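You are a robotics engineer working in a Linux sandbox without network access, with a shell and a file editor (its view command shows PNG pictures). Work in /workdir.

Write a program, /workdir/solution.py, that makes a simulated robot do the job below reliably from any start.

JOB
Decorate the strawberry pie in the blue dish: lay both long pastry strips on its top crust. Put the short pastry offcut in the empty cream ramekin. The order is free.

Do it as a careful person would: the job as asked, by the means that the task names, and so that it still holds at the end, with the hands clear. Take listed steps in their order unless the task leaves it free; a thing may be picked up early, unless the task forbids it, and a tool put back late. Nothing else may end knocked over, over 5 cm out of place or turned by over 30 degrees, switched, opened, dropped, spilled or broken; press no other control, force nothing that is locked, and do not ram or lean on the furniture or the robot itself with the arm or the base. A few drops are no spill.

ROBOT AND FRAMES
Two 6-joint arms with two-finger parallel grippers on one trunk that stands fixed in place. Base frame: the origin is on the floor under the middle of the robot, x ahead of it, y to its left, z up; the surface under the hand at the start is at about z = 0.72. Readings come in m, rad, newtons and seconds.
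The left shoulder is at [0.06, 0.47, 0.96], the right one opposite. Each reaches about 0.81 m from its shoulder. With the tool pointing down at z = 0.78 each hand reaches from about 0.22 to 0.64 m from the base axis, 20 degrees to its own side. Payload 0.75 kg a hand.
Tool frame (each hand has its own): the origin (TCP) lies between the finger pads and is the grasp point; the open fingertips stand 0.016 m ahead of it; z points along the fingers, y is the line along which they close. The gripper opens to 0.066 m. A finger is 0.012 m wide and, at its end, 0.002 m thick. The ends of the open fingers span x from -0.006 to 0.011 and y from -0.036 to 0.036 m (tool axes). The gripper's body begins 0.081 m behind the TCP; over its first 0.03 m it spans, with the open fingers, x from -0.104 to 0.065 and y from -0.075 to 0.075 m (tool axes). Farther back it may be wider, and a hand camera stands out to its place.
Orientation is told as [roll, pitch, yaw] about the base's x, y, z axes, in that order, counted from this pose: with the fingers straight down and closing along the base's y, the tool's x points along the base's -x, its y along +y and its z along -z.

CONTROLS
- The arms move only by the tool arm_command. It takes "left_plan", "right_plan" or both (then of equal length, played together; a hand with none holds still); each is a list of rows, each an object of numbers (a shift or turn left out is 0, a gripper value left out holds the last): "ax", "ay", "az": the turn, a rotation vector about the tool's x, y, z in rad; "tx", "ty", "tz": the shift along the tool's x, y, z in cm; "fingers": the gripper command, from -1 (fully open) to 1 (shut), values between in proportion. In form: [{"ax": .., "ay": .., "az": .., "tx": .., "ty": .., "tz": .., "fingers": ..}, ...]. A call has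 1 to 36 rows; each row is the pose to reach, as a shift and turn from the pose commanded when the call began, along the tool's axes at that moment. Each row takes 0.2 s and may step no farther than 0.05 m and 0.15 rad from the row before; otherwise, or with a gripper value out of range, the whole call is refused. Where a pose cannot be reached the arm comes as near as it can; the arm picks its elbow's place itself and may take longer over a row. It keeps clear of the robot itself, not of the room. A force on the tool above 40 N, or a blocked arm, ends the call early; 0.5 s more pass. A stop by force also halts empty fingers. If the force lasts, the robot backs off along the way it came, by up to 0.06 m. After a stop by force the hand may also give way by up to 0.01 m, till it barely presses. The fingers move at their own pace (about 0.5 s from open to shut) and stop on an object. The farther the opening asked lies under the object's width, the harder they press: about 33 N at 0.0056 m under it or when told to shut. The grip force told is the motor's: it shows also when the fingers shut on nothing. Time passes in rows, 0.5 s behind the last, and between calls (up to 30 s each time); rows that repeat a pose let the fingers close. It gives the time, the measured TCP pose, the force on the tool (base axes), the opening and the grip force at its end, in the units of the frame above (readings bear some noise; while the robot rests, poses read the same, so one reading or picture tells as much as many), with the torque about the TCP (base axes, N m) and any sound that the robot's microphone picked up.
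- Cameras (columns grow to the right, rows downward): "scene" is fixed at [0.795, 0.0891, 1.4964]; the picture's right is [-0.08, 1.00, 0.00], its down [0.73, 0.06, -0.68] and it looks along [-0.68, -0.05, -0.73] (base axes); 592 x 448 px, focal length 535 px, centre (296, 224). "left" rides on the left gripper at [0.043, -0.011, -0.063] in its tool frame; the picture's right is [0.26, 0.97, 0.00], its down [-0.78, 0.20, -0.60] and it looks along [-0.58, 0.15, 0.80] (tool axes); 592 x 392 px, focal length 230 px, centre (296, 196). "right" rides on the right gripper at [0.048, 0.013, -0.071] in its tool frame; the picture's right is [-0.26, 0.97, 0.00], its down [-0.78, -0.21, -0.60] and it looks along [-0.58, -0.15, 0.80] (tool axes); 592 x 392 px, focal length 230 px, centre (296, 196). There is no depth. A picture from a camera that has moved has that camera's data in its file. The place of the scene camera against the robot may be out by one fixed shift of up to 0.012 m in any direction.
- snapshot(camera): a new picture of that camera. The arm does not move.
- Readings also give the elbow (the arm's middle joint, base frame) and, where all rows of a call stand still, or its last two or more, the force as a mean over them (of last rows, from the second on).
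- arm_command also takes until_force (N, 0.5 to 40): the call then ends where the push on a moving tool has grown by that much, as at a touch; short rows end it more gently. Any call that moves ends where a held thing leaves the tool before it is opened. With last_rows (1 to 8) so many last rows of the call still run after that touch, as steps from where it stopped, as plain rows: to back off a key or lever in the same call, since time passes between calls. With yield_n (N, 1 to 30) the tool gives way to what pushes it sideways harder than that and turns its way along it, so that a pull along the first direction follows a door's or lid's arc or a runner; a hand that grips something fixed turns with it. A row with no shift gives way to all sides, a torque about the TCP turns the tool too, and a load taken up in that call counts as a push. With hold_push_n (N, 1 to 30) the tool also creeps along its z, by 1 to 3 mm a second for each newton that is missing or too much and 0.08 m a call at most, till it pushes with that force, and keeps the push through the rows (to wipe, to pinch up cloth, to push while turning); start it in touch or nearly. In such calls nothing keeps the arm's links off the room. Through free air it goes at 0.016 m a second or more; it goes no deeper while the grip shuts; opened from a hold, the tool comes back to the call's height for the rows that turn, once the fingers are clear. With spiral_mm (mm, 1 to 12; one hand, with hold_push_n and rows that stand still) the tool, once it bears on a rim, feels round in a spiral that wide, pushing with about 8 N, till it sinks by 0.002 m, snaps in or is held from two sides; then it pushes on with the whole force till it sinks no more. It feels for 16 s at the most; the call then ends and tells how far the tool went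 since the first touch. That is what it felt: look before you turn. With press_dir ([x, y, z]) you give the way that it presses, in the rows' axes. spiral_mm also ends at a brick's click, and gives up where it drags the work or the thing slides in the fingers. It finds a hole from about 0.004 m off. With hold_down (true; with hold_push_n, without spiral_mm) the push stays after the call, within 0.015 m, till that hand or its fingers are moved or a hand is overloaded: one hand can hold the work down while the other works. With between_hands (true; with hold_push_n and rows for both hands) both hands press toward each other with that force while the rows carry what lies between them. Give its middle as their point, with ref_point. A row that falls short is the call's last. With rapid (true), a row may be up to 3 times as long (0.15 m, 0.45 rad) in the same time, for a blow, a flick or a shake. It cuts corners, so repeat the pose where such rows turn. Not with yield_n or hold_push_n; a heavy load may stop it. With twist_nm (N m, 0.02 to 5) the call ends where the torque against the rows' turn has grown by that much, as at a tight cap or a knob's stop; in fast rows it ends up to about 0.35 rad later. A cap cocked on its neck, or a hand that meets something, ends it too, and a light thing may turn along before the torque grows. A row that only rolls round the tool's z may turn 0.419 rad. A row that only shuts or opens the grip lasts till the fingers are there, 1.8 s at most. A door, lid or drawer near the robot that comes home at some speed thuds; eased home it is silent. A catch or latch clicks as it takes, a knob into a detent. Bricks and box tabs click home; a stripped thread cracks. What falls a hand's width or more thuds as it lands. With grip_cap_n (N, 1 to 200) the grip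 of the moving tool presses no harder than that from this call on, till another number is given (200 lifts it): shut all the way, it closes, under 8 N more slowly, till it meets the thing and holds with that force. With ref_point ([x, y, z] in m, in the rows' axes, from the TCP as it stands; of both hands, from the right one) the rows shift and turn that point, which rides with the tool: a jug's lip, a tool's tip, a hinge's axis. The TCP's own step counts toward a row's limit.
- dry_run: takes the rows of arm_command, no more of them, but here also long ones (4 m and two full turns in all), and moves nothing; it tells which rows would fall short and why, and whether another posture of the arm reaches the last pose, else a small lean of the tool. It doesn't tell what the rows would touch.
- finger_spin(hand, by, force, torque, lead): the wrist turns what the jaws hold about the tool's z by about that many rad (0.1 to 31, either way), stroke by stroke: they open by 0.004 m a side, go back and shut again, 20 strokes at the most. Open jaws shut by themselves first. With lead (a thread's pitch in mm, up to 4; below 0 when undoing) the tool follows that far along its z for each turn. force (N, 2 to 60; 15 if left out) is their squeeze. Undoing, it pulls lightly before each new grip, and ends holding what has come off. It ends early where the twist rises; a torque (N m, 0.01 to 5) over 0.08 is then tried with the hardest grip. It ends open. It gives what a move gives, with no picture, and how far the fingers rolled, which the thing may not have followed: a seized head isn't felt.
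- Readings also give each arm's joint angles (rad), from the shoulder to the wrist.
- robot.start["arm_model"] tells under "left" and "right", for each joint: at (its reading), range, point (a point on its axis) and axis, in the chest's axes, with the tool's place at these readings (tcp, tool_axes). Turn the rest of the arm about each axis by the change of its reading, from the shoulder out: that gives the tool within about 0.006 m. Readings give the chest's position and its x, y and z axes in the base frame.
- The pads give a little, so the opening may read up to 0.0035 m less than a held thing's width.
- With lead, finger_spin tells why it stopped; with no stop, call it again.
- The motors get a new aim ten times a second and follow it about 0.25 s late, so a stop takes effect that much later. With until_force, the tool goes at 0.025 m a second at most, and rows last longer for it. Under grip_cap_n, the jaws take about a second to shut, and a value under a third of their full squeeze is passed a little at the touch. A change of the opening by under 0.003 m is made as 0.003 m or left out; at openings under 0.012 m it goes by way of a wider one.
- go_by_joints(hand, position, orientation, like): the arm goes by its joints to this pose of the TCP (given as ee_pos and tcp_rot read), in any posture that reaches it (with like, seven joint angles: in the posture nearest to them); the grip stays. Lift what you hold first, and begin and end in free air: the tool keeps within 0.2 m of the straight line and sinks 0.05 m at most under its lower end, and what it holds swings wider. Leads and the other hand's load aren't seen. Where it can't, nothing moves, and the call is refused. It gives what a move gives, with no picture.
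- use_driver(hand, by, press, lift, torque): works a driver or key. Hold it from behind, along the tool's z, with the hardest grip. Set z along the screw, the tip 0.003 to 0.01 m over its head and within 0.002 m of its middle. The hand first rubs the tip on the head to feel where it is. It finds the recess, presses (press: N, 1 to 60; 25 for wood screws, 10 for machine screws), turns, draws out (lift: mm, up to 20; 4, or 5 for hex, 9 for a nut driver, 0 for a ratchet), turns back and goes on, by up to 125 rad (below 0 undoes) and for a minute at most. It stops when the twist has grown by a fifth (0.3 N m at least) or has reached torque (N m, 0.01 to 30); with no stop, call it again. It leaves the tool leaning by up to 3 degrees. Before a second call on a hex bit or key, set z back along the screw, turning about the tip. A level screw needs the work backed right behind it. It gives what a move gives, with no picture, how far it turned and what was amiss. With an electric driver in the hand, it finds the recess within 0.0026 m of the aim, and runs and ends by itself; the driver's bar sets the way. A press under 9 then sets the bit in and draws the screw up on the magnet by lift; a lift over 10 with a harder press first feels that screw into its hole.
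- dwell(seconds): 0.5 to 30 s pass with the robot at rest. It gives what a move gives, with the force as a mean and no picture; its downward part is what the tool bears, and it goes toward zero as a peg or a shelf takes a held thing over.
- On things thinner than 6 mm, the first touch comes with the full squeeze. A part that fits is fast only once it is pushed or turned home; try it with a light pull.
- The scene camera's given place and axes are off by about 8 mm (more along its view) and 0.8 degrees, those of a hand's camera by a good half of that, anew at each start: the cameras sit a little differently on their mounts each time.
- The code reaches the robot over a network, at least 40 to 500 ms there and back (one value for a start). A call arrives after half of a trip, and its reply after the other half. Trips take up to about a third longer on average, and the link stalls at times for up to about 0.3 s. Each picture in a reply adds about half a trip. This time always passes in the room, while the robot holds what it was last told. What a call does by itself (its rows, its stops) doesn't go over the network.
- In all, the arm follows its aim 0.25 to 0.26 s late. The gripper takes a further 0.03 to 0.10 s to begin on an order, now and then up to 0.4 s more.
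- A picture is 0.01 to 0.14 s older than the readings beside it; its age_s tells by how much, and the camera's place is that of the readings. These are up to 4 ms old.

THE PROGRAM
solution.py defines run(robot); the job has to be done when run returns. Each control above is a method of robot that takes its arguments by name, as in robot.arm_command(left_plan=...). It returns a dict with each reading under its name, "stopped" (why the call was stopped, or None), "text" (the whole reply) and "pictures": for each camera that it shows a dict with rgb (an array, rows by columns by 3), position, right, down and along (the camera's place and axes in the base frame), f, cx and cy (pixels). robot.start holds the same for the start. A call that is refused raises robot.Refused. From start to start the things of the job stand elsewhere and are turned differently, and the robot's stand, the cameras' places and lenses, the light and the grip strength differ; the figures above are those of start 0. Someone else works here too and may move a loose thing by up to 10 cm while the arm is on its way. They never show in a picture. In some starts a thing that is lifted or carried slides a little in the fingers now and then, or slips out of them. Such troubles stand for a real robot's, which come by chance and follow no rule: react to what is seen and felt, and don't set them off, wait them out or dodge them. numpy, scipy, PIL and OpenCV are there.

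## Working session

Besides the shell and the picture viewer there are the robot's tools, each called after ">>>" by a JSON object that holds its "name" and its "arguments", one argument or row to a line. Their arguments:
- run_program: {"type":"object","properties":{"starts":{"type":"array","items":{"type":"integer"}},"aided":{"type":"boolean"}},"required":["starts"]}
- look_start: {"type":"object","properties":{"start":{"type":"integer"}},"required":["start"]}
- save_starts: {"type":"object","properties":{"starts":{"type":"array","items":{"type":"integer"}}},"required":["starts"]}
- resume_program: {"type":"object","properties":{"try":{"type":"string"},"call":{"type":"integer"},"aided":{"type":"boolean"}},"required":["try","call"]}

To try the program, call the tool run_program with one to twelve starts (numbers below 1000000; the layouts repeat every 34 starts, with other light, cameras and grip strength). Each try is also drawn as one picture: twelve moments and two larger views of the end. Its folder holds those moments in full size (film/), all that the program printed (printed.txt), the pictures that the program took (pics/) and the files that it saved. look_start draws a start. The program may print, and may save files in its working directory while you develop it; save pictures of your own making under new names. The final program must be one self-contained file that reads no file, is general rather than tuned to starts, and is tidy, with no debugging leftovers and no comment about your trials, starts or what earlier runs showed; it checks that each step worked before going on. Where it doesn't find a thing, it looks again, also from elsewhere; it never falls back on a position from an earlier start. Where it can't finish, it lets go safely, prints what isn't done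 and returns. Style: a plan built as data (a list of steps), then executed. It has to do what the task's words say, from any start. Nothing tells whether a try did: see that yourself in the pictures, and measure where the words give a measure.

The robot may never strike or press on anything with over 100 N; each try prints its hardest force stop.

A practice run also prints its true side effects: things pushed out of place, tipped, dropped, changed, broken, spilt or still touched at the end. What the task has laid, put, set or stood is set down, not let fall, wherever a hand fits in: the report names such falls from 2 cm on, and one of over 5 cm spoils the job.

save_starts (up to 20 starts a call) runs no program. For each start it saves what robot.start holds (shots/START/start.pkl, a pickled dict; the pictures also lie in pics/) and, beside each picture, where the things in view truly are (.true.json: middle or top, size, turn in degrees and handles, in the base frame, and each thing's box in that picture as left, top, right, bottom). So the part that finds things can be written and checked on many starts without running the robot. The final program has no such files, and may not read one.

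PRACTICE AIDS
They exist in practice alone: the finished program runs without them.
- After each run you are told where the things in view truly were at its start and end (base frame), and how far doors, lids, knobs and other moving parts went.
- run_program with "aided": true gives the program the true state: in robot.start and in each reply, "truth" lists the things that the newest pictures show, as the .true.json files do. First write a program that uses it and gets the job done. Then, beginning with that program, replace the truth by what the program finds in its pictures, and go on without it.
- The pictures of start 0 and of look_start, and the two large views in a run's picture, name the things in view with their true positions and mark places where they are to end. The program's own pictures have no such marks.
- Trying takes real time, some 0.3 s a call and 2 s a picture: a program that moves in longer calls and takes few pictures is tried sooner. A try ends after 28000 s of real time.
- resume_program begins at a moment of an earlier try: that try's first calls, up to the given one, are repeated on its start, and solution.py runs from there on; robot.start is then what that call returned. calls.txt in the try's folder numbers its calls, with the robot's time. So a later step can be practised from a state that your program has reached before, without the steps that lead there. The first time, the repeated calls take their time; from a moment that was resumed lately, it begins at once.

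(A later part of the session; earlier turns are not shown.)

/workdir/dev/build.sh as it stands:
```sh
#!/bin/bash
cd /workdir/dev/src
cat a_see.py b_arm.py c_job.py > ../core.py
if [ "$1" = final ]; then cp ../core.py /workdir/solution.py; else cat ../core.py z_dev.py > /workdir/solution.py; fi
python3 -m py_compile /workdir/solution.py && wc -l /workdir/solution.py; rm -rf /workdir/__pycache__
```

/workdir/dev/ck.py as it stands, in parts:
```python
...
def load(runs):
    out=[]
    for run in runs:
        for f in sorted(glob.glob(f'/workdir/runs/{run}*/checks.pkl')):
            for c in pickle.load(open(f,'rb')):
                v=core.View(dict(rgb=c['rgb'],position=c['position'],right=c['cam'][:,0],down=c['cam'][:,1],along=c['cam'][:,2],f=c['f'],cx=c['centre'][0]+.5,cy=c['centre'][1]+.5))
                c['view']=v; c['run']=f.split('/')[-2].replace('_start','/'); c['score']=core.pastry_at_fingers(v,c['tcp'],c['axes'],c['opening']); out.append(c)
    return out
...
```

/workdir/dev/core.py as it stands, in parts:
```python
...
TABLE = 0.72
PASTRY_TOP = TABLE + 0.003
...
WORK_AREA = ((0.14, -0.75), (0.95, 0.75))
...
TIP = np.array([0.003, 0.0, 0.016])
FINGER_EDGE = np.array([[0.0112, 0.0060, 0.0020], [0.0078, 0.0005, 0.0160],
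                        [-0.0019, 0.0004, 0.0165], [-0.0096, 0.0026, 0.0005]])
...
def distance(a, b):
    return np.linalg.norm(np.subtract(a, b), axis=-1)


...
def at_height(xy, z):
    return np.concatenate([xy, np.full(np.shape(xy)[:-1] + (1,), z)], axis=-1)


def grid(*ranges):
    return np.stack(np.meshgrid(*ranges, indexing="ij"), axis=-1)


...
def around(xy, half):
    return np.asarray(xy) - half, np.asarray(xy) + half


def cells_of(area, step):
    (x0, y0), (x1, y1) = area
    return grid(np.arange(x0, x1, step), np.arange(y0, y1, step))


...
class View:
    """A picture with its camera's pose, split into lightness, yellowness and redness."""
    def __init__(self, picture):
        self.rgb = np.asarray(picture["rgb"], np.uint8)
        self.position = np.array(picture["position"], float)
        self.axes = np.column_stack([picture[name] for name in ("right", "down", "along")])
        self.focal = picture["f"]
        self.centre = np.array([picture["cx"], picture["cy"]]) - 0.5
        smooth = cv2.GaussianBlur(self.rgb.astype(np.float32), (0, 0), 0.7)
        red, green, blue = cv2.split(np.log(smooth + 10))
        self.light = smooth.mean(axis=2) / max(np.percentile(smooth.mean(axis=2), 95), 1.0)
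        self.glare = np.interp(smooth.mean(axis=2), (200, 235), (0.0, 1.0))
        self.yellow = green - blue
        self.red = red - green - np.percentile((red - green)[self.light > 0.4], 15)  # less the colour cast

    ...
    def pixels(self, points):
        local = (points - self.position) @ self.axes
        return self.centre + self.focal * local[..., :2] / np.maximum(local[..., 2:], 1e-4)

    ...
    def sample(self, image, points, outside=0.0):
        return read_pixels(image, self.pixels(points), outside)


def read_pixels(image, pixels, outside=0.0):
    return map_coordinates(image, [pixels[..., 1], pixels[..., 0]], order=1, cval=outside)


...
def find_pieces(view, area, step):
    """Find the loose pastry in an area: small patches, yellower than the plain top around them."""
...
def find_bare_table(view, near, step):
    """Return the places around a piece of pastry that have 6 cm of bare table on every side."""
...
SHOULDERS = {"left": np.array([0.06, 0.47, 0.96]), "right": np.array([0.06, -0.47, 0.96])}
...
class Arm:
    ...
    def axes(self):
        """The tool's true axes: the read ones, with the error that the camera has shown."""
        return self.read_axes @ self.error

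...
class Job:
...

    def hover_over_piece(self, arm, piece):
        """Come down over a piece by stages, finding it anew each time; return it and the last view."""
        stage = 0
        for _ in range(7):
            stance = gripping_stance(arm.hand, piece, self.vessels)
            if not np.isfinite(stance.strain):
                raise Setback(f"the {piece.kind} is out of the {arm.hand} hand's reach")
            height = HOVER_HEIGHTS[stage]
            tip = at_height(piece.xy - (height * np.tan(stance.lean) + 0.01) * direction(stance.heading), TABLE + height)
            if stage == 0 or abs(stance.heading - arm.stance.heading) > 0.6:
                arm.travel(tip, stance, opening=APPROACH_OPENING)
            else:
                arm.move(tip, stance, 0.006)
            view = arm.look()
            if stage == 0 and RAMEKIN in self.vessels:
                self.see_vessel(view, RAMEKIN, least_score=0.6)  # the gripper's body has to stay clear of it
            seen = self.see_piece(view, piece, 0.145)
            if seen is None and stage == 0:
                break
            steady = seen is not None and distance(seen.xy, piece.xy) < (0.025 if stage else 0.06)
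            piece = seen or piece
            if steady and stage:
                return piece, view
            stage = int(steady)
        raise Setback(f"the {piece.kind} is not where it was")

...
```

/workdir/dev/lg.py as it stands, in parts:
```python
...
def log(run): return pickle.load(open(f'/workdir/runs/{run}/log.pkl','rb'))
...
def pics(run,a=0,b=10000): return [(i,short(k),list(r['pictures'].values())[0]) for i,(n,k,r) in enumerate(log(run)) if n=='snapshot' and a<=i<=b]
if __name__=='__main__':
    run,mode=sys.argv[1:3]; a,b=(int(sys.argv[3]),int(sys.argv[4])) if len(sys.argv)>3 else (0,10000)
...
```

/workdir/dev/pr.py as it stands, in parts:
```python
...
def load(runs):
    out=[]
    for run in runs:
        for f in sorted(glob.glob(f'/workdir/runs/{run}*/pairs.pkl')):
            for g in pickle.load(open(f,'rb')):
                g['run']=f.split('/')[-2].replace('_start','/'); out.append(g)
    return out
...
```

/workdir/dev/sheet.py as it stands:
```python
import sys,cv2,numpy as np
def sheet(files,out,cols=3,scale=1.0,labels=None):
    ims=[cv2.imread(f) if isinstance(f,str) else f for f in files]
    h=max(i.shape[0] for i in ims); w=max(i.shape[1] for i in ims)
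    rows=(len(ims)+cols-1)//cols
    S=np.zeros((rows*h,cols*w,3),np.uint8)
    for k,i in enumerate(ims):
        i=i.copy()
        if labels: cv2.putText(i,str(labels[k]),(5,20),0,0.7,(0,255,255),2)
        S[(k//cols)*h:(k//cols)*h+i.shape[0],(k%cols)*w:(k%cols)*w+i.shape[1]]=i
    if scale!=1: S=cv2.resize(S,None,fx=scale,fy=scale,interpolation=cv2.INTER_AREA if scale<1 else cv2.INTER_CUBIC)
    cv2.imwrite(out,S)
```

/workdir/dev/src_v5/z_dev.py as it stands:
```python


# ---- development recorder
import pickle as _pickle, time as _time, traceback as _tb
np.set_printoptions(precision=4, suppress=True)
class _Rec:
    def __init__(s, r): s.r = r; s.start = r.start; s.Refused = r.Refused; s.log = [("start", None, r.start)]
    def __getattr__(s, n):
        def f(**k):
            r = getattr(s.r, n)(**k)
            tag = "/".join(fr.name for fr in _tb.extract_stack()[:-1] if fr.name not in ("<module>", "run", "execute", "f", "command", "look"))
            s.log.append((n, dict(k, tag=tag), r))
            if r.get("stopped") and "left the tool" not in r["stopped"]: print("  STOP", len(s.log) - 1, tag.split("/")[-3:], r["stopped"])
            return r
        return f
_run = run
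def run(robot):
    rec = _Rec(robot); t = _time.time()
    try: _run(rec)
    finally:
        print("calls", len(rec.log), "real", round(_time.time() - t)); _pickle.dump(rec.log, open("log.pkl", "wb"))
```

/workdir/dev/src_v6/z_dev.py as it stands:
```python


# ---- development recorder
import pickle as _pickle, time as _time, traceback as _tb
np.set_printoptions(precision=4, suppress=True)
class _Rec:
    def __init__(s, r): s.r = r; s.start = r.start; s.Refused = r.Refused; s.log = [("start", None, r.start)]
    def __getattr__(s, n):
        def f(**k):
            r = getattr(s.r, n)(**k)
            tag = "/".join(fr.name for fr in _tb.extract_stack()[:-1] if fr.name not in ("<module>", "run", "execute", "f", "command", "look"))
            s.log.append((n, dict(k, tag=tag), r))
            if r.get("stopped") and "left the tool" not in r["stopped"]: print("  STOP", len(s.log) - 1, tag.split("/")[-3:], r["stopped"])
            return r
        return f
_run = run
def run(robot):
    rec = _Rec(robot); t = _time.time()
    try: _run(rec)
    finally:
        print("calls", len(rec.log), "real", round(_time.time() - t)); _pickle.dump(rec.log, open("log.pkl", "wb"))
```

```bash
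cd /workdir && python3 dev/lg.py 064_start26 calls 1 9; python3 dev/pose.py 064_start26 1 9 j; echo; python3 dev/pose.py 064_start26 124 129 j; echo; python3 dev/pose.py 064_start13 72 78 j; echo; python3 dev/pose.py 064_start13 252 256 j; echo; python3 dev/pose.py 064_start6 117 122 j; cat dev/pose.py
```

```text
1 move/play r 1 [ 0.1 -0.2 -0. ] t 1.3 [0.3516, -0.0373, 1.0162] F [16.9, 23.9, 8.0] 0.066 
2 move/play r 1 [  0.6  -1.  -12. ] t 2.3 [0.3518, -0.0396, 1.0289] F [15.4, 22.1, 7.6] 0.066 
3 snap
4 move/play l 6 [156.6  30.2   8.8] t 5.7 [0.2771, 0.3983, 0.9871] F [12.0, -2.8, 2.3] 0.066 
5 move/play r 14 [-49.8  40.5 164.4] t 9.2 [0.3959, 0.0121, 0.888] F [-7.0, -11.1, 0.7] 0.026 
6 move/play r 1 [-2.8  0.9 22.1] t 10.2 [0.3932, 0.0139, 0.8862] F [-11.3, -16.6, 3.7] 0.026 
7 move/play r 2 [ 0.4 -2.1 40. ] t 11.6 [0.3959, 0.0178, 0.8898] F [-7.2, -10.6, 0.3] 0.026 stopped in row 2 (right hand): the force on the tool passed its limit at 40 N (the readings are from after the stop); the commanded pose is now the measured one
8 move/play l 6 [-152.5  -28.5   -5.7] t 13.6 [0.4252, 0.371, 0.9931] F [-14.9, 2.6, -6.6] 0.066 
9 move/play r 14 [  29.8   65.9 -138.1] t 17.1 [0.3511, -0.0374, 1.0112] F [6.5, 9.2, -1.7] 0.066 
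1 move 1 [0 0 0] [ 348  -36 1000] h-0.00 l0.08 R579 [17 24  8] [0.95 0.62 0.8  0.08 1.71 0.96] 
2 move 1 [  1  -1 -12] [ 348  -38 1013] h-0.00 l0.10 R578 [15 22  8] [0.94 0.59 0.8  0.1  1.71 0.95] 
4 move 6 [157  30   9] [274 398 971] h-0.00 l0.00 R322 [12 -3  2] [ 0.32 -0.4   2.22  0.    1.33  0.32] 
5 move 14 [-50  41 164] [396  10 872] h1.87 l0.07 R605 [ -7 -11   1] [ 0.94  1.12  0.28  0.07  1.76 -0.92] right hand out of reach, approached as far as the arm can: row 14 (row 14: the arm is stretched; sho
6 move 1 [-3  1 22] [393  11 870] h1.91 l0.07 R605 [-11 -17   4] [ 0.95  1.12  0.29  0.06  1.76 -0.95] right hand out of reach, approached as far as the arm can: row 1 (row 1: the arm is stretched; short
7 move 2 [ 0 -2 40] [396  16 874] h1.94 l0.06 R606 [ -7 -11   0] [ 0.95  1.12  0.27  0.06  1.74 -0.98] 
8 move 6 [-152  -28   -6] [422 371 977] h0.00 l0.00 R445 [-15   3  -7] [0.26 0.09 1.69 0.   1.37 0.26] 
9 move 14 [  30   66 -138] [347 -36 995] h0.00 l0.09 R577 [ 6  9 -2] [0.94 0.62 0.82 0.09 1.7  0.95] 

124 move 8 [  29  -73 -131] [269 401 965] h-0.01 l0.07 R325 [  1   2 -10] [ 0.31 -0.36  2.2  -0.    1.37  0.3 ] 
126 move 16 [-126  398  168] [393  10 857] h1.93 l0.07 R605 [-11 -16   4] [ 0.95  1.14  0.29  0.05  1.75 -0.97] 
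127 move 1 [-2 -2 27] [394  11 871] h1.93 l0.06 R605 [-18 -25   8] [ 0.95  1.12  0.29  0.05  1.76 -0.97] right hand out of reach, approached as far as the arm can: row 1 (row 1: joint 2 at its end (1 is at
128 move 2 [-1 -2 41] [398  19 866] h1.94 l0.06 R605 [ 9 12 -2] [ 0.95  1.12  0.3   0.06  1.7  -0.99] 
129 move 6 [-155  -29  -24] [422 369 981] h-0.00 l0.05 R456 [-15   3  -5] [0.27 0.12 1.63 0.   1.44 0.27] 

72 move 2 [ -5 -15  25] [358  60 852] h0.26 l0.32 R571 [-11 -25  -1] [ 1.14  0.87  0.87 -0.25  1.19  0.95] 
73 move 1 [ 7 -1 21] [358  59 827] h0.25 l0.29 R576 [-12 -26   1] [ 1.14  0.93  0.83 -0.25  1.22  0.95] 
75 move 3 [-16   8  75] [392  75 762] h0.25 l0.39 R587 [-10 -20   5] [ 1.12  1.13  0.69 -0.34  1.11  0.99] 
77 move 3 [-12  -7  33] [417  78 751] h0.25 l0.42 R594 [ 7 13  0] [ 1.09  1.2   0.59 -0.34  1.09  0.96] 
78 move 6 [ -76 -111  -71] [ 344  294 1046] h0.01 l0.04 R451 [-9  7 -8] [ 0.57 -0.08  1.66 -0.04  1.56  0.58] 

252 move 6 [-9 15  8] [ 660 -122  812] h1.09 l0.77 R576 [-26 -10   5] [ 0.38  1.05  0.82  0.71  0.78 -1.09] 
253 move 2 [16 -2 12] [ 659 -124  793] h1.09 l0.75 R579 [-20  -7   5] [ 0.38  1.09  0.8   0.72  0.8  -1.09] 
255 move 4 [ 2 -4  0] [ 667 -124  817] h1.25 l0.79 R596 [16  4  1] [ 0.34  1.18  0.55  0.74  1.   -1.18] right hand out of reach, approached as far as the arm can: row 3 (row 3: joint 2 at its end (1 is at
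256 move 2 [ -2  -5 -46] [ 665 -143  872] h1.36 l0.82 R601 [13  3  2] [ 0.3   1.15  0.44  0.76  1.19 -1.23] 

117 move 2 [-11   1  -6] [680 -92 774] h0.51 l0.73 R585 [18 12 -8] [ 0.56  1.16  0.72 -0.09  0.54  0.1 ] 
118 sway 21 [-3  0 -4] [682 -94 784] h0.52 l0.74 R584 [ 3  3 -5] [ 0.56  1.13  0.73 -0.08  0.54  0.08] 
119 move 2 [-24   5  11] [698 -81 819] h0.42 l0.78 R600 [-28 -20   4] [ 0.58  1.22  0.46 -0.18  0.7   0.25] right hand out of reach, approached as far as the arm can: row 2 (row 2: joint 2 at its end (1 is at
120 move 2 [16  1 22] [699 -81 821] h0.41 l0.78 R601 [-14 -11   6] [ 0.58  1.22  0.46 -0.2   0.7   0.26] right hand out of reach, approached as far as the arm can: row 1 (row 1: joint 2 at its end (1 is at
121 move 2 [17  2 23] [700 -81 824] h0.40 l0.79 R601 [-6 -4  1] [ 0.59  1.22  0.45 -0.21  0.71  0.28] right hand out of reach, approached as far as the arm can: row 1 (row 1: joint 2 at its end (1 is at
122 move 2 [ -4   1 -34] [678 -91 832] h0.35 l0.72 R591 [27 19 -6] [ 0.6   1.09  0.64 -0.27  0.72  0.38] 
import sys; sys.path.insert(0,'/workdir/dev')
from lg import *
import core
run,a,b=sys.argv[1],int(sys.argv[2]),int(sys.argv[3])
for i,(n,k,r) in enumerate(log(run)):
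    if a<=i<=b and n=='arm_command':
        h='left' if 'left_plan' in k else 'right'; A=core.Rotation.from_euler('xyz',r[h+'_tcp_rot']).as_matrix()@core.POINTING_DOWN; p=np.array(r[h+'_ee_pos']); row=k[h+'_plan'][-1]
        note=[l for l in r['text'].split('\n') if 'short' in l or 'reach' in l]
        print(i,k['tag'].split('/')[-2],len(k[h+'_plan']),np.round([row.get(a,0)*10 for a in ('tx','ty','tz')]).astype(int),np.round((p+A@core.TIP)*1000).astype(int),'h%.2f l%.2f'%(core.wrap(np.arctan2(A[1,1],A[0,1])-np.pi/2),np.arccos(-A[2,2])),'R%.0f'%(1000*core.distance(p+A@core.WRIST,core.SHOULDERS[h])),np.round(r[h+'_wrist_force']).astype(int),np.round(r[h+'_joint angles'],2)[[0,1,3,4,5,6]] if len(sys.argv)>4 else '',note[0][:100] if note else '')
```

View /workdir/runs/064_start26/film.png

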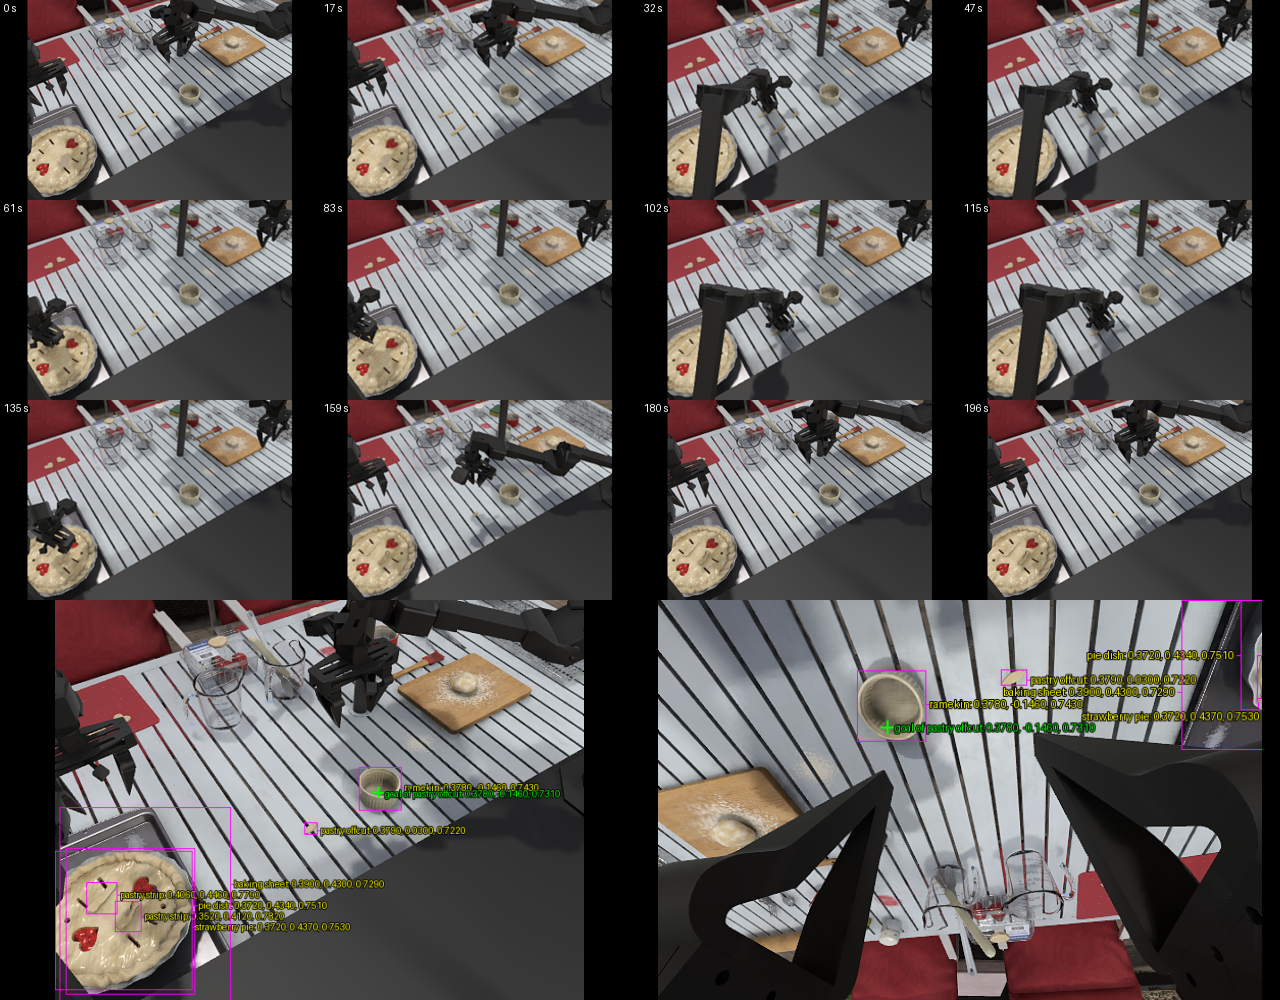

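```bash
cd /workdir && cat > dev/reach.py <<'E'
import sys,glob,os; sys.path.insert(0,'/workdir/dev')
from lg import *
import core
rows=[]
runs=sorted(glob.glob('/workdir/runs/06[2-9]_*')+glob.glob('/workdir/runs/059_*'))
for d in runs:
    if not os.path.exists(d+'/log.pkl'): continue
    L=log(os.path.basename(d))
    for i,(n,k,r) in enumerate(L):
        if n!='arm_command': continue
        h='left' if 'left_plan' in k else 'right'; A=core.Rotation.from_euler('xyz',r[h+'_tcp_rot']).as_matrix()@core.POINTING_DOWN; p=np.array(r[h+'_ee_pos'])
        R=core.distance(p+A@core.WRIST,core.SHOULDERS[h]); F=np.array(r[h+'_wrist_force'])
        rows.append((os.path.basename(d),h,R,r[h+'_joint angles'][3],np.linalg.norm(F),bool(r['stopped'] and 'force' in r['stopped']),(p+A@core.TIP)[2],i))
pickle.dump(rows,open('/workdir/dev/reach.pkl','wb'))
R=np.array([r[2] for r in rows]);q=np.array([r[3] for r in rows]);F=np.array([r[4] for r in rows]);S=np.array([r[5] for r in rows])
for a in np.arange(0.5,0.61,0.005):
    m=(R>=a)&(R<a+0.005)
    if m.any(): print(f'{a:.3f} n={m.sum():4d} q={np.median(q[m]):.2f} F50 {np.median(F[m]):.0f} F95 {np.percentile(F[m],95):.0f} max {F[m].max():.0f} stops {S[m].sum()}')
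for d in sorted({r[0] for r in rows}):
    o=[]
    for h in('left','right'):
        m=np.array([r[0]==d and r[1]==h and r[2]>0.52 for r in rows])
        o.append(f'{np.percentile(F[m]*np.sin(q[m]/2),97):.1f}' if m.sum()>5 else '-')
    print(d[:3]+d[9:],'/'.join(o),end='; ')
E
cp dev/core.py /tmp/core_old.py; python3 dev/reach.py
```

```text
0.500 n=  95 q=1.38 F50 12 F95 22 max 27 stops 0
0.505 n= 117 q=1.35 F50 10 F95 20 max 22 stops 0
0.510 n=  76 q=1.32 F50 11 F95 21 max 25 stops 0
0.515 n=  70 q=1.30 F50 9 F95 20 max 22 stops 0
0.520 n=  59 q=1.25 F50 17 F95 23 max 27 stops 0
0.525 n= 178 q=1.22 F50 13 F95 23 max 28 stops 0
0.530 n= 123 q=1.20 F50 12 F95 23 max 31 stops 0
0.535 n=  49 q=1.16 F50 22 F95 26 max 27 stops 0
0.540 n=  38 q=1.11 F50 21 F95 26 max 28 stops 0
0.545 n=  65 q=1.09 F50 21 F95 25 max 27 stops 0
0.550 n=  36 q=1.04 F50 21 F95 27 max 28 stops 0
0.555 n=  61 q=1.00 F50 20 F95 28 max 31 stops 0
0.560 n=  26 q=0.96 F50 19 F95 28 max 30 stops 0
0.565 n=  40 q=0.91 F50 24 F95 31 max 39 stops 2
0.570 n= 134 q=0.85 F50 18 F95 29 max 34 stops 0
0.575 n= 294 q=0.82 F50 12 F95 30 max 34 stops 0
0.580 n= 550 q=0.74 F50 10 F95 29 max 35 stops 0
0.585 n= 360 q=0.70 F50 15 F95 32 max 40 stops 1
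0.590 n= 150 q=0.61 F50 22 F95 34 max 38 stops 3
0.595 n= 108 q=0.56 F50 15 F95 33 max 36 stops 1
0.600 n=  58 q=0.34 F50 23 F95 32 max 34 stops 4
0.605 n=  18 q=0.27 F50 12 F95 31 max 32 stops 2
0590 11.2/-; 0592 11.4/-; 0593 12.3/-; 0599 11.6/-; 0620 15.2/-; 0621 12.3/12.0; 06211 12.9/-; 06212 13.1/-; 06213 12.3/14.1; 06214 12.1/-; 0624 11.9/13.2; 0628 -/13.2; 06313 12.7/-; 06317 12.5/-; 06318 14.1/-; 06338 12.0/-; 0634 12.8/-; 06340 13.4/-; 06347 12.9/-; 06351 11.3/-; 06352 13.6/-; 0636 12.7/-; 06372 12.9/-; 06374 13.2/-; 06413 11.6/13.8; 06426 12.9/11.3; 06427 13.8/-; 06428 11.8/-; 06429 11.5/-; 06430 14.7/-; 06431 12.2/13.0; 0644 11.1/-; 0646 12.6/13.0; 0648 -/12.7; 
```

```bash
cd /workdir && dev/build.sh >/dev/null; cat > dev/tb.py <<'E'
import sys; sys.path.insert(0,'/workdir/dev')
from lg import *
import core
from core import *
def ortho(v,area,step=0.001):
    c=cells_of(area,step); return np.stack([v.sample(v.rgb[...,k].astype(float),at_height(c,TABLE)) for k in range(3)],-1).astype(np.uint8)
ims=[]
for run in sys.argv[1:]:
    P=[p for i,t,p in pics(run) if 'survey' in t or 'look_at_scene' in t]
    v=View(P[0]); area=((0.15,-0.45),(0.9,0.55)); im=np.ascontiguousarray(ortho(v,area,0.0015)[::-1,::-1,::-1])
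    px=lambda xy:(int((0.55-xy[1])/0.0015),int((0.9-xy[0])/0.0015))
    ps=[p for p in find_pieces(v,WORK_AREA,0.001) if p.clear]
    for b in find_bare_table(v,ps[0].xy,0.004): cv2.circle(im,px(b),0,(0,200,0),1)
    for h,s in SHOULDERS.items():
        for r in(0.58,0.68): cv2.circle(im,px(s[:2]),int(r/0.0015),(255,0,0) if h=='left' else (0,0,255),1)
    ims.append(im)
sheet(ims,'/workdir/dev/view/a.png',2,1,sys.argv[1:])
E
python3 dev/tb.py 064_start13 064_start4 064_start8 064_start26
```

```text
(no output)
```

View /workdir/dev/view/a.png

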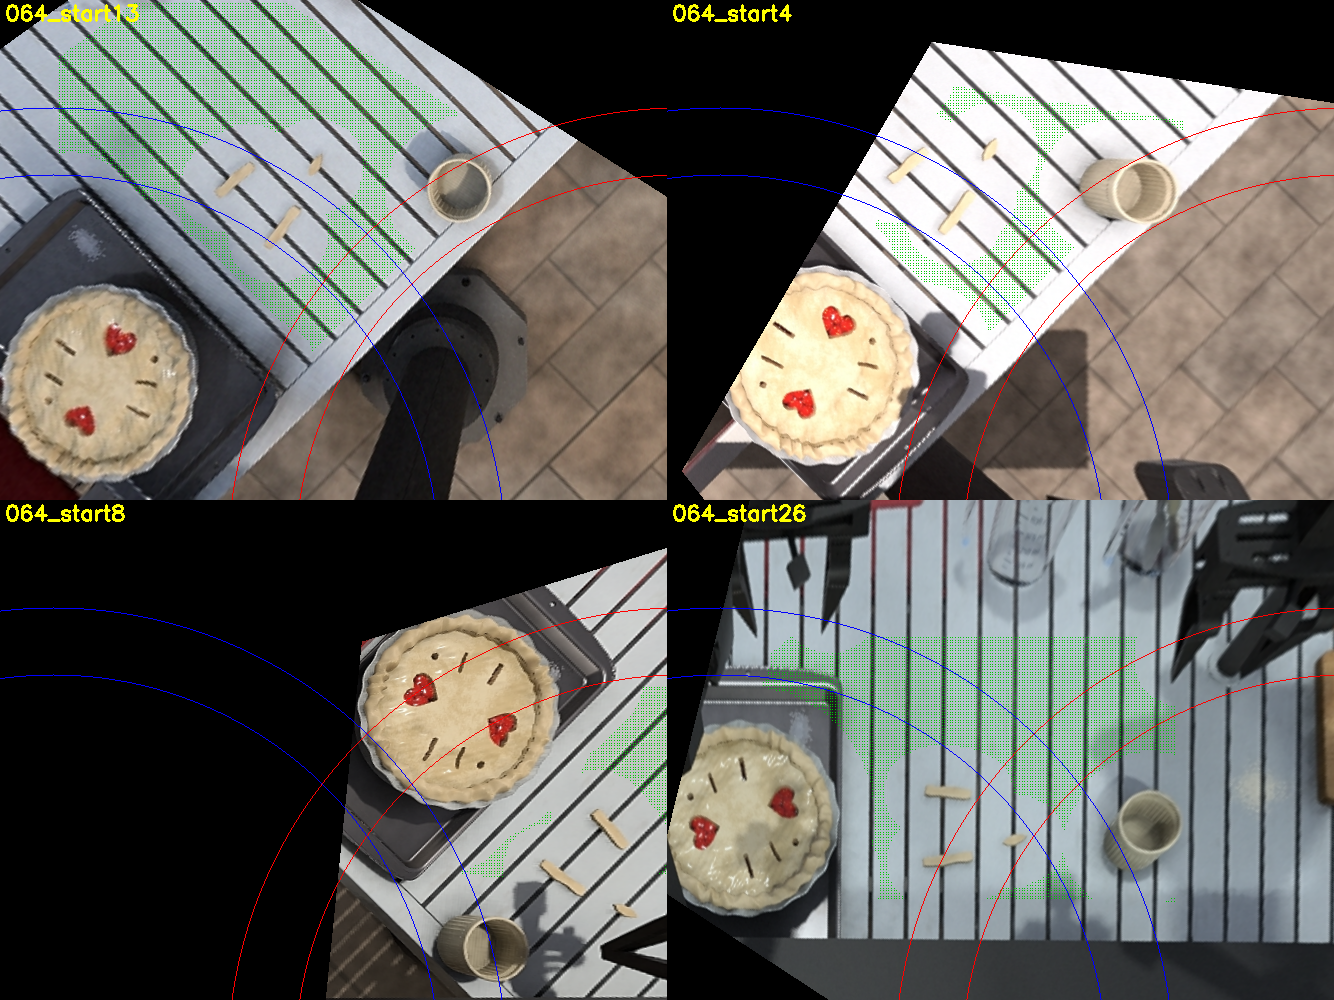

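```bash
cd /workdir && cat > dev/t1.py <<'E'
import sys; sys.path.insert(0,'/workdir/dev')
from lg import *
from core import *
for run,sel in (('064_start4',None),('064_start27',None)):
    L=log(run); print(run,len(L))
    for i,(n,k,r) in enumerate(L):
        if n=='snapshot' and k['camera']=='scene' and any(s in k['tag'] for s in('survey','carry')):
            v=View(r['pictures']['scene'])
            print(i,k['tag'][-30:],[(np.round(p.xy*1000).astype(int).tolist(),int(p.area*1e6),round(np.degrees(p.angle)),bool(p.clear)) for p in find_pieces(v,WORK_AREA,0.001)])
        elif n=='snapshot' and 'survey' in k['tag']: print(i,'lookout')
E
python3 dev/t1.py; python3 dev/lg.py 064_start27 pics 0 100
```

```text
064_start4 222
3 _run_code/survey/look_at_scene [([581, 116], 1323, 143, True), ([651, 190], 1245, 131, True), ([674, 67], 525, 149, True)]
29 rry_across/carry/look_at_scene [([581, 116], 1328, 143, True), ([651, 190], 1242, 131, True), ([672, 69], 509, 149, True)]
57 _run_code/survey/look_at_scene [([581, 116], 1321, 143, True), ([651, 190], 1249, 131, True), ([671, 69], 513, 147, True)]
86 ry_to_goal/carry/look_at_scene [([581, 116], 1330, 143, True), ([671, 70], 508, 147, True)]
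140 ry_to_goal/carry/look_at_scene [([671, 70], 506, 147, True)]
194 rry_across/carry/look_at_scene [([658, 94], 425, 81, True)]
221 _run_code/survey/look_at_scene [([657, 95], 430, 77, True)]
064_start27 208
2 _run_code/survey/look_at_scene [([315, 23], 1292, 97, True), ([346, -76], 491, 105, True), ([418, 25], 1219, 86, True)]
24 ry_to_goal/carry/look_at_scene [([315, 24], 1286, 97, True), ([353, -79], 421, 77, False), ([418, 25], 1228, 86, True)]
96 ry_to_goal/carry/look_at_scene [([315, 23], 1295, 97, True), ([353, -79], 421, 78, False), ([416, 27], 1179, 85, True)]
181 ry_to_goal/carry/look_at_scene [([353, -79], 415, 78, False)]
207 _run_code/survey/look_at_scene [([353, -78], 416, 78, False)]
```

View /workdir/dev/view/a.png

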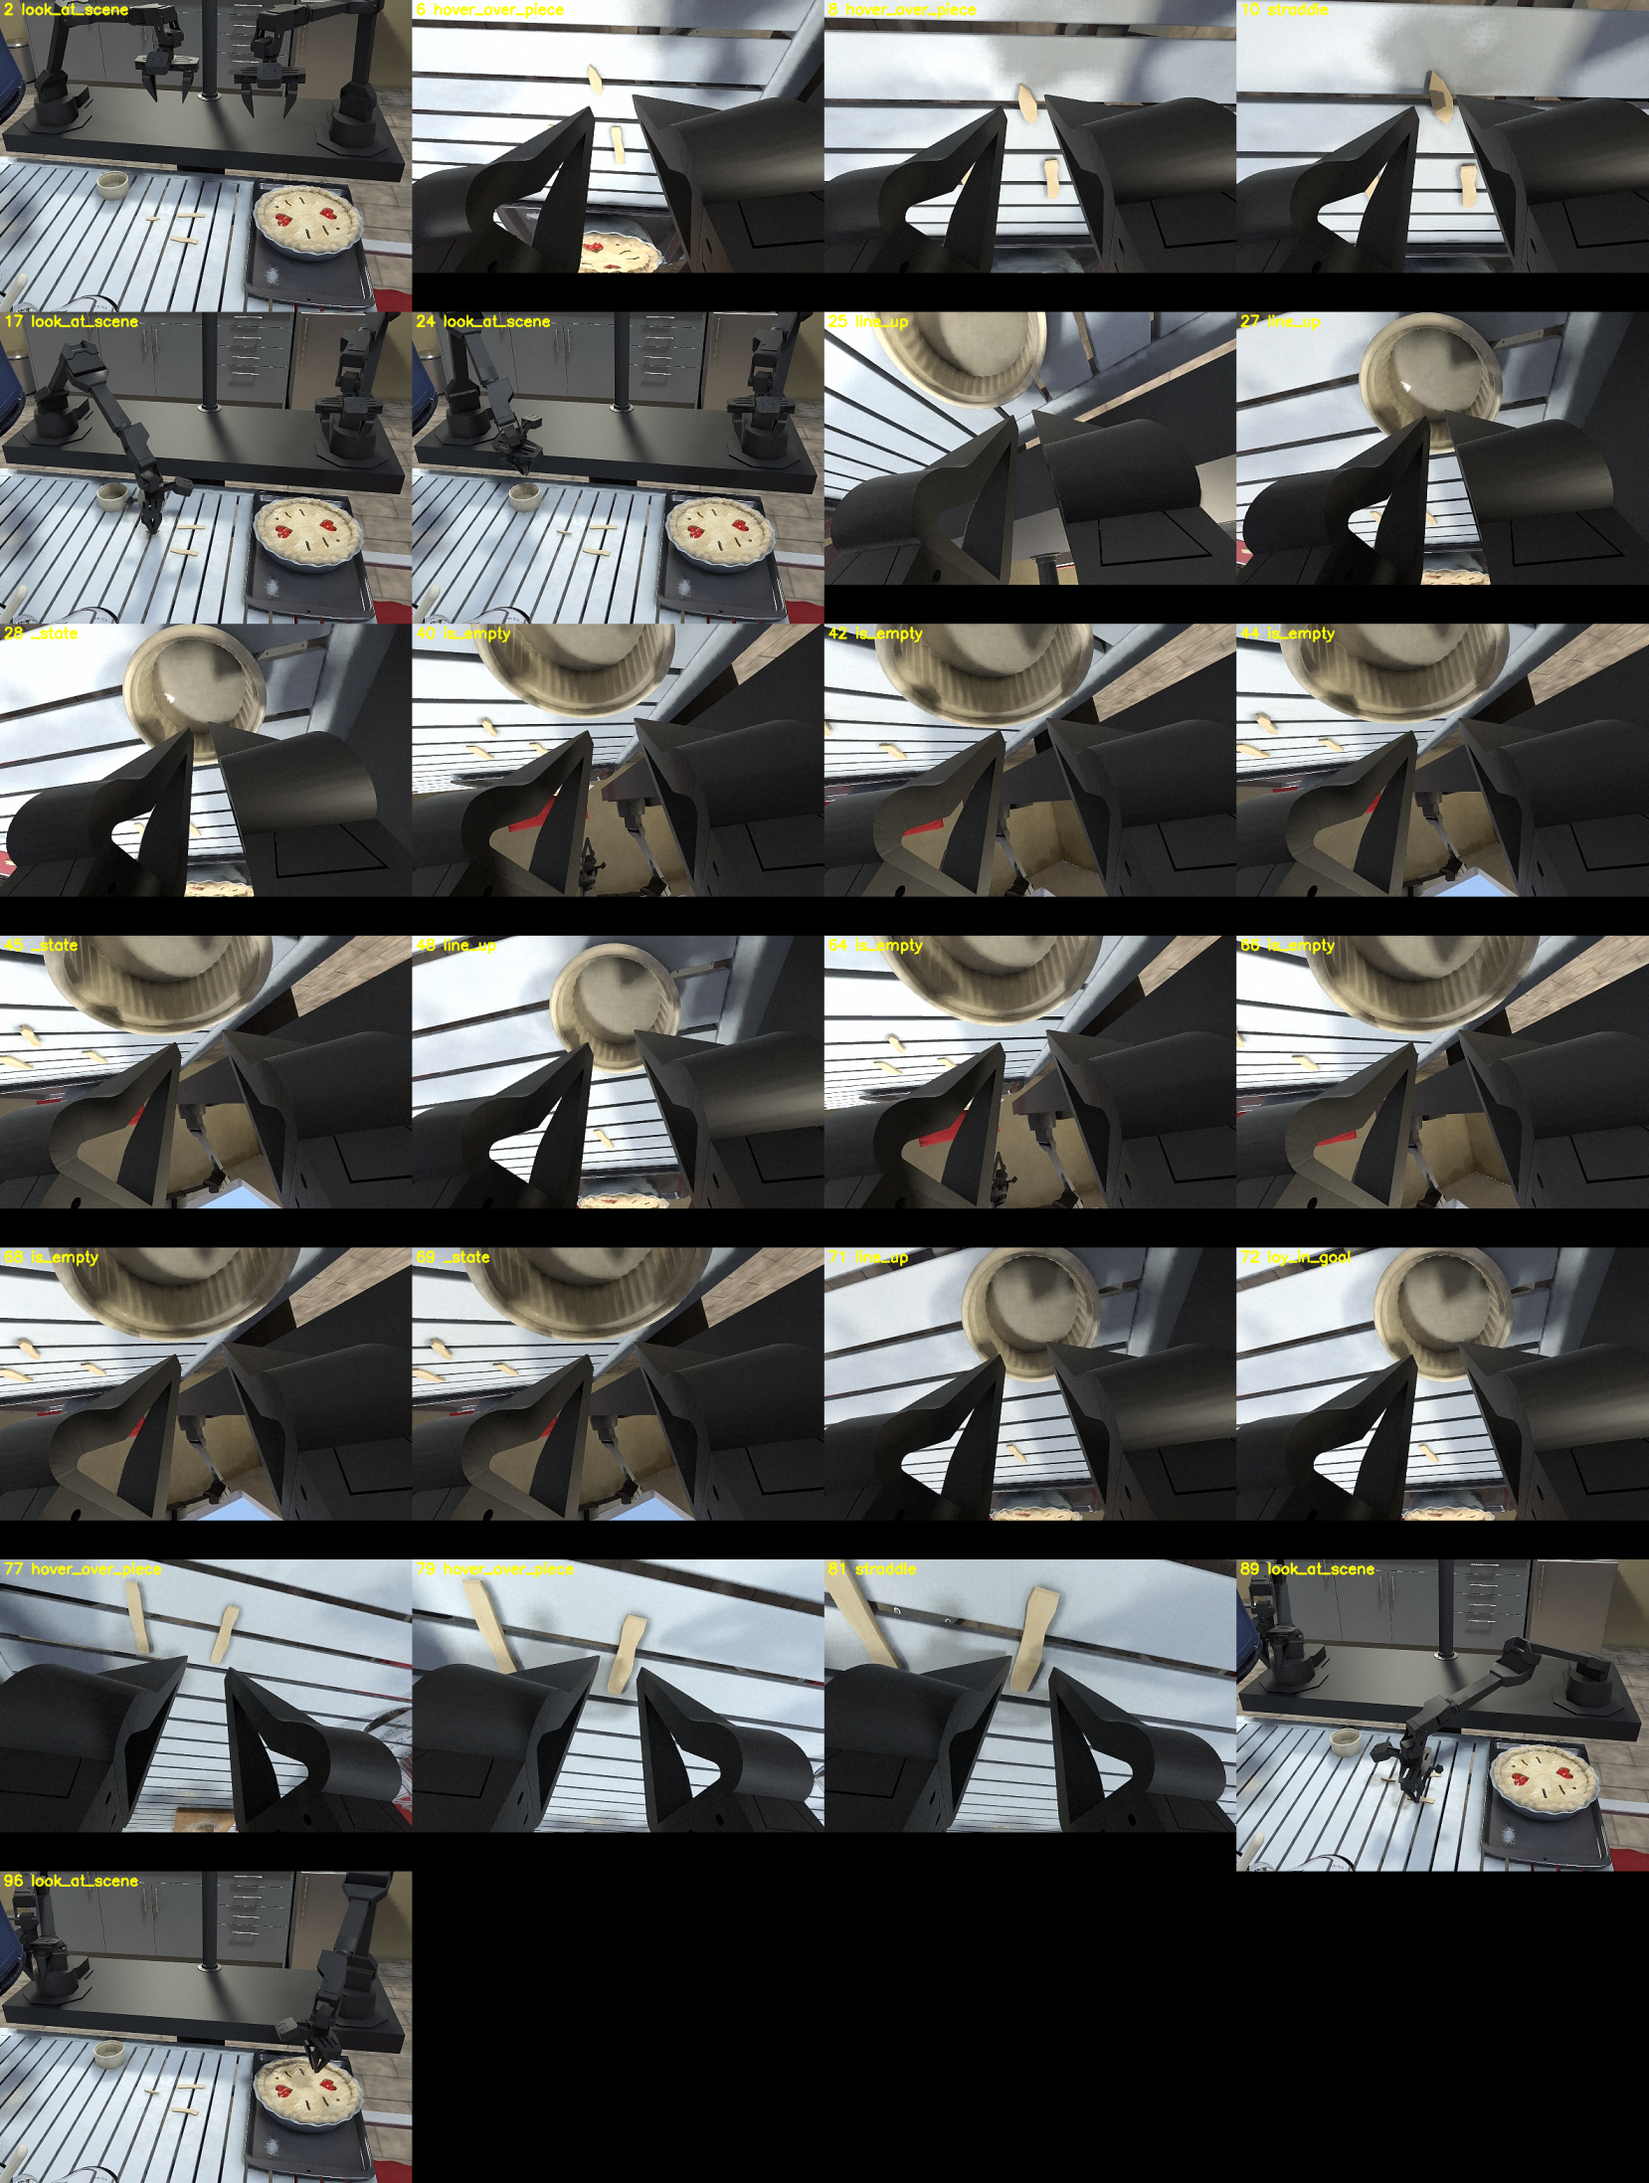

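```bash
cd /workdir && cat > dev/ck2.py <<'E'
import sys,glob,os; sys.path.insert(0,'/workdir/dev')
from lg import *
def checks(runs):
    out=[]
    for pat in runs:
        for d in sorted(glob.glob(f'/workdir/runs/{pat}')):
            if os.path.exists(d+'/checks.pkl'):
                for j,c in enumerate(pickle.load(open(d+'/checks.pkl','rb'))):
                    if isinstance(c,dict) and 'views' in c: c['name']=os.path.basename(d).replace('start','')+f'.{j}'; out.append(c)
    return out
if __name__=='__main__':
    lo,hi=float(sys.argv[1]),float(sys.argv[2]); seen=set()
    C=[c for c in checks(sys.argv[3:]) if lo<c['score']*100<hi]
    C=[c for c in C if (c['name'].split('.')[0],c['state'][:1],round(c['opening'],2)) not in seen and not seen.add((c['name'].split('.')[0],c['state'][:1],round(c['opening'],2)))]
    sheet([v['rgb'][60:240,176:416,::-1] for c in C for v in c['views']],'/workdir/dev/view/a.png',6,1,[f"{c['name']} {c['state']} {c['score']*100:.0f}" if i==0 else '' for c in C for i in range(3)])
E
python3 dev/ck2.py -12 99 '064_*'
```

```text
(no output)
```

View /workdir/dev/view/a.png

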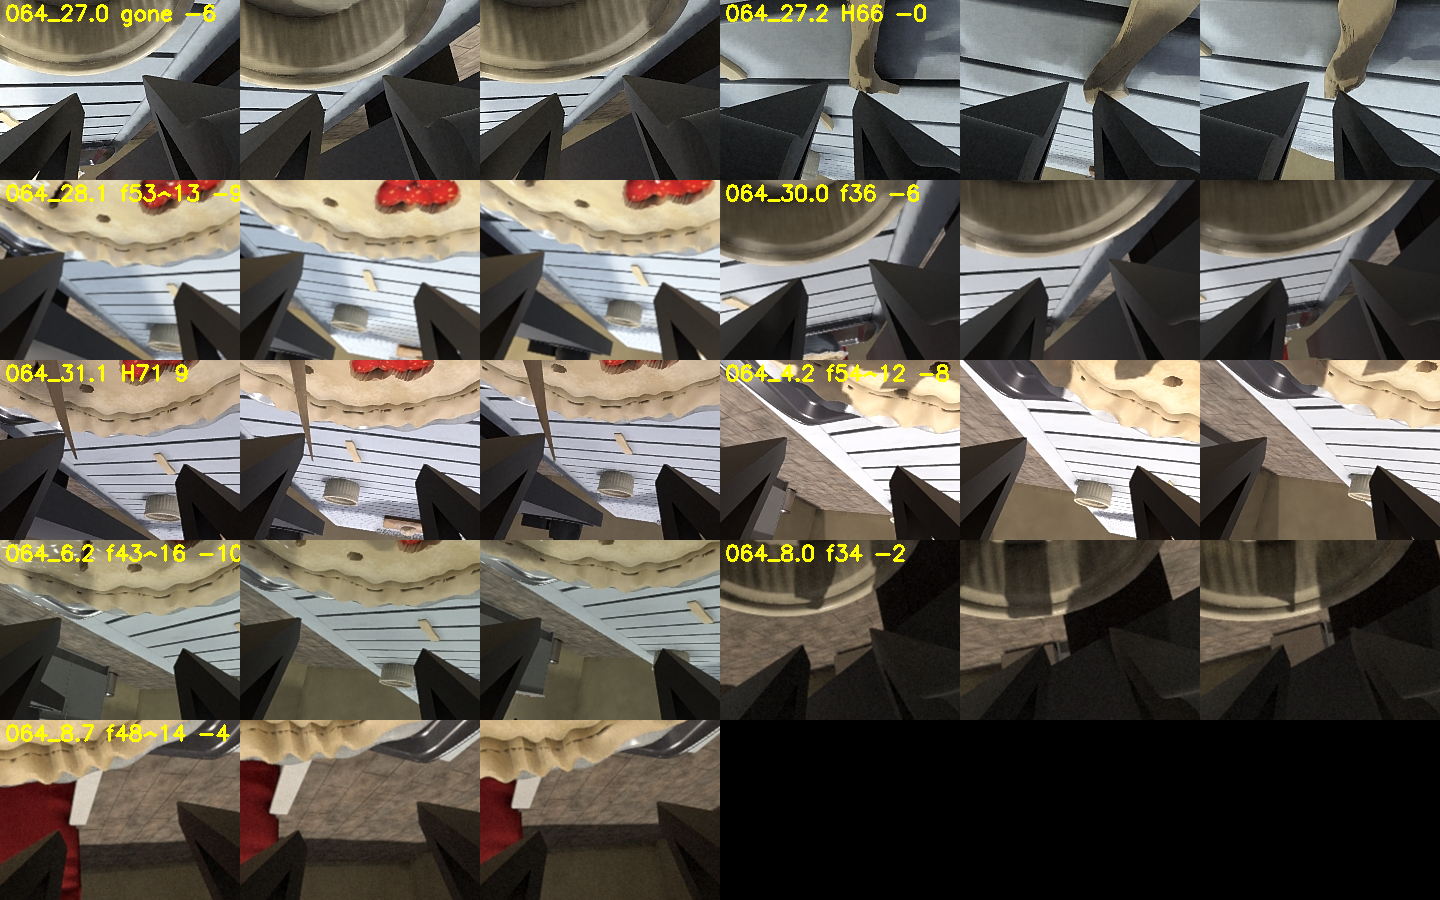

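```bash
cd /workdir && cat > dev/t2.py <<'E'
import sys; sys.path.insert(0,'/workdir/dev')
from ck2 import *
from core import *
def mk(v): return View(dict(rgb=v['rgb'],position=v['position'],right=v['cam'][:,0],down=v['cam'][:,1],along=v['cam'][:,2],f=v['f'],cx=v['centre'][0]+.5,cy=v['centre'][1]+.5))
def raw(v):
    r,g,b=cv2.split(np.log(cv2.GaussianBlur(v.rgb.astype(np.float32),(0,0),0.7)+10)); return g-b,r-g
if __name__=='__main__':
  for c in checks(['064_*']):
    if c['score']<-0.12 or c['name'] in('064_8.%d'%i for i in(1,2,3,4,5,9,10,11,12,13,14,15)): continue
    V=[mk(v) for v in c['views']]; tcp,axes,op=c['tcp'],c['axes'],c['opening']
    ends=V[-1].pixels(tcp+(FINGER_EDGE[1]+[0,op/2,0])*[[1,-1,1],[1,1,1]]@axes.T)
    beyond=grid(np.arange(-19,20),np.arange(-19,-4)).reshape(-1,2); px=ends[:,None]+beyond[np.hypot(*beyond.T)<20]
    Y=np.array([read_pixels(raw(v)[0],px) for v in V]); R=np.array([read_pixels(raw(v)[1],px) for v in V]); Lg=np.array([read_pixels(v.light,px) for v in V])
    m=Y.min(0); f=np.percentile(m,94,axis=1).argmax(); top=m[f]>=np.percentile(m[f],90)
    # the piece as seen when pinched
    L=log(c['name'].split('.')[0].replace('_','_start')); ref=[]
    for n,k,r in L:
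        if n=='snapshot' and k['tag'].endswith('hover_over_piece'):
            v=View(list(r['pictures'].values())[0]); 
            h=k['camera']; ps=find_pieces(v,around(np.array(r[h+'_ee_pos'][:2]),0.07),0.001)
            for p in ps:
                if abs(p.yellow-c['ref'])<0.03: ref.append(np.median(v.sample(raw(v)[1],at_height(p.cells,PASTRY_TOP))))
    print(c['name'],c['state'],'score %.2f ref y %.2f r %.2f | y %.2f r %.2f light %.2f'%(c['score'],c['ref'],np.median(ref),np.median(Y[:,f,top]),np.median(R[:,f,top]),np.median(Lg[:,f,top])),'tip',np.round((tcp+axes@TIP)*1000),'ends',np.round(ends).ravel(),'lean %.2f'%np.arccos(-axes[2,2]))
E
python3 dev/t2.py
```

```text
Traceback (most recent call last):
  File "/workdir/dev/t2.py", line 20, in <module>
    h=k['camera']; ps=find_pieces(v,around(np.array(r[h+'_ee_pos'][:2]),0.07),0.001)
                                                    ~^^^^^^^^^^^^^
KeyError: 'right_ee_pos'
```

```bash
cd /workdir && sed -i "s/around(np.array(r\[h+'_ee_pos'\]\[:2\]),0.07)/around(v.position[:2],0.12)/" dev/t2.py && python3 dev/t2.py 2>&1 | grep -v -i warn
```

```text
064_27.0 gone score -0.06 ref y 0.20 r 0.06 | y 0.14 r 0.05 light 0.53 tip [ 263. -198.  792.] ends [252. 153. 319. 136.] lean 0.82
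064_27.2 H66 score -0.00 ref y 0.19 r 0.05 | y 0.21 r 0.07 light 0.48 tip [440.   5. 748.] ends [285. 141. 316. 149.] lean 0.82
064_28.1 f53^13 score -0.09 ref y 0.21 r 0.10 | y 0.18 r 0.08 light 0.84 tip [378. 292. 841.] ends [240. 132. 358. 162.] lean 0.82
064_30.0 f36 score -0.06 ref y 0.17 r 0.10 | y 0.10 r 0.06 light 0.72 tip [ 232. -148.  791.] ends [256. 154. 327. 136.] lean 0.82
064_31.1 H71 score 0.09 ref y 0.13 r 0.12 | y 0.21 r 0.20 light 0.40 tip [384. 339. 842.] ends [240. 135. 359. 164.] lean 0.82
064_31.2 H46 score 0.08 ref y 0.13 r 0.12 | y 0.20 r 0.24 light 0.33 tip [384. 340. 841.] ends [240. 135. 359. 164.] lean 0.82
064_4.2 f54^12 score -0.08 ref y 0.17 r 0.10 | y 0.09 r 0.11 light 0.54 tip [377. 277. 841.] ends [242. 137. 353. 164.] lean 0.82
064_6.2 f43^16 score -0.10 ref y 0.22 r 0.06 | y 0.12 r 0.04 light 0.57 tip [412. 325. 848.] ends [235. 138. 358. 168.] lean 0.82
064_8.0 f34 score -0.02 ref y 0.21 r 0.13 | y 0.17 r 0.13 light 0.73 tip [ 228. -135.  788.] ends [256. 163. 325. 147.] lean 0.82
064_8.7 f48^14 score -0.04 ref y 0.21 r 0.13 | y 0.17 r 0.13 light 0.55 tip [580.  -4. 835.] ends [231. 169. 351. 141.] lean 0.82
064_8.8 f47^14 score -0.03 ref y 0.21 r 0.13 | y 0.17 r 0.13 light 0.55 tip [579.  -6. 838.] ends [232. 172. 352. 143.] lean 0.82
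```

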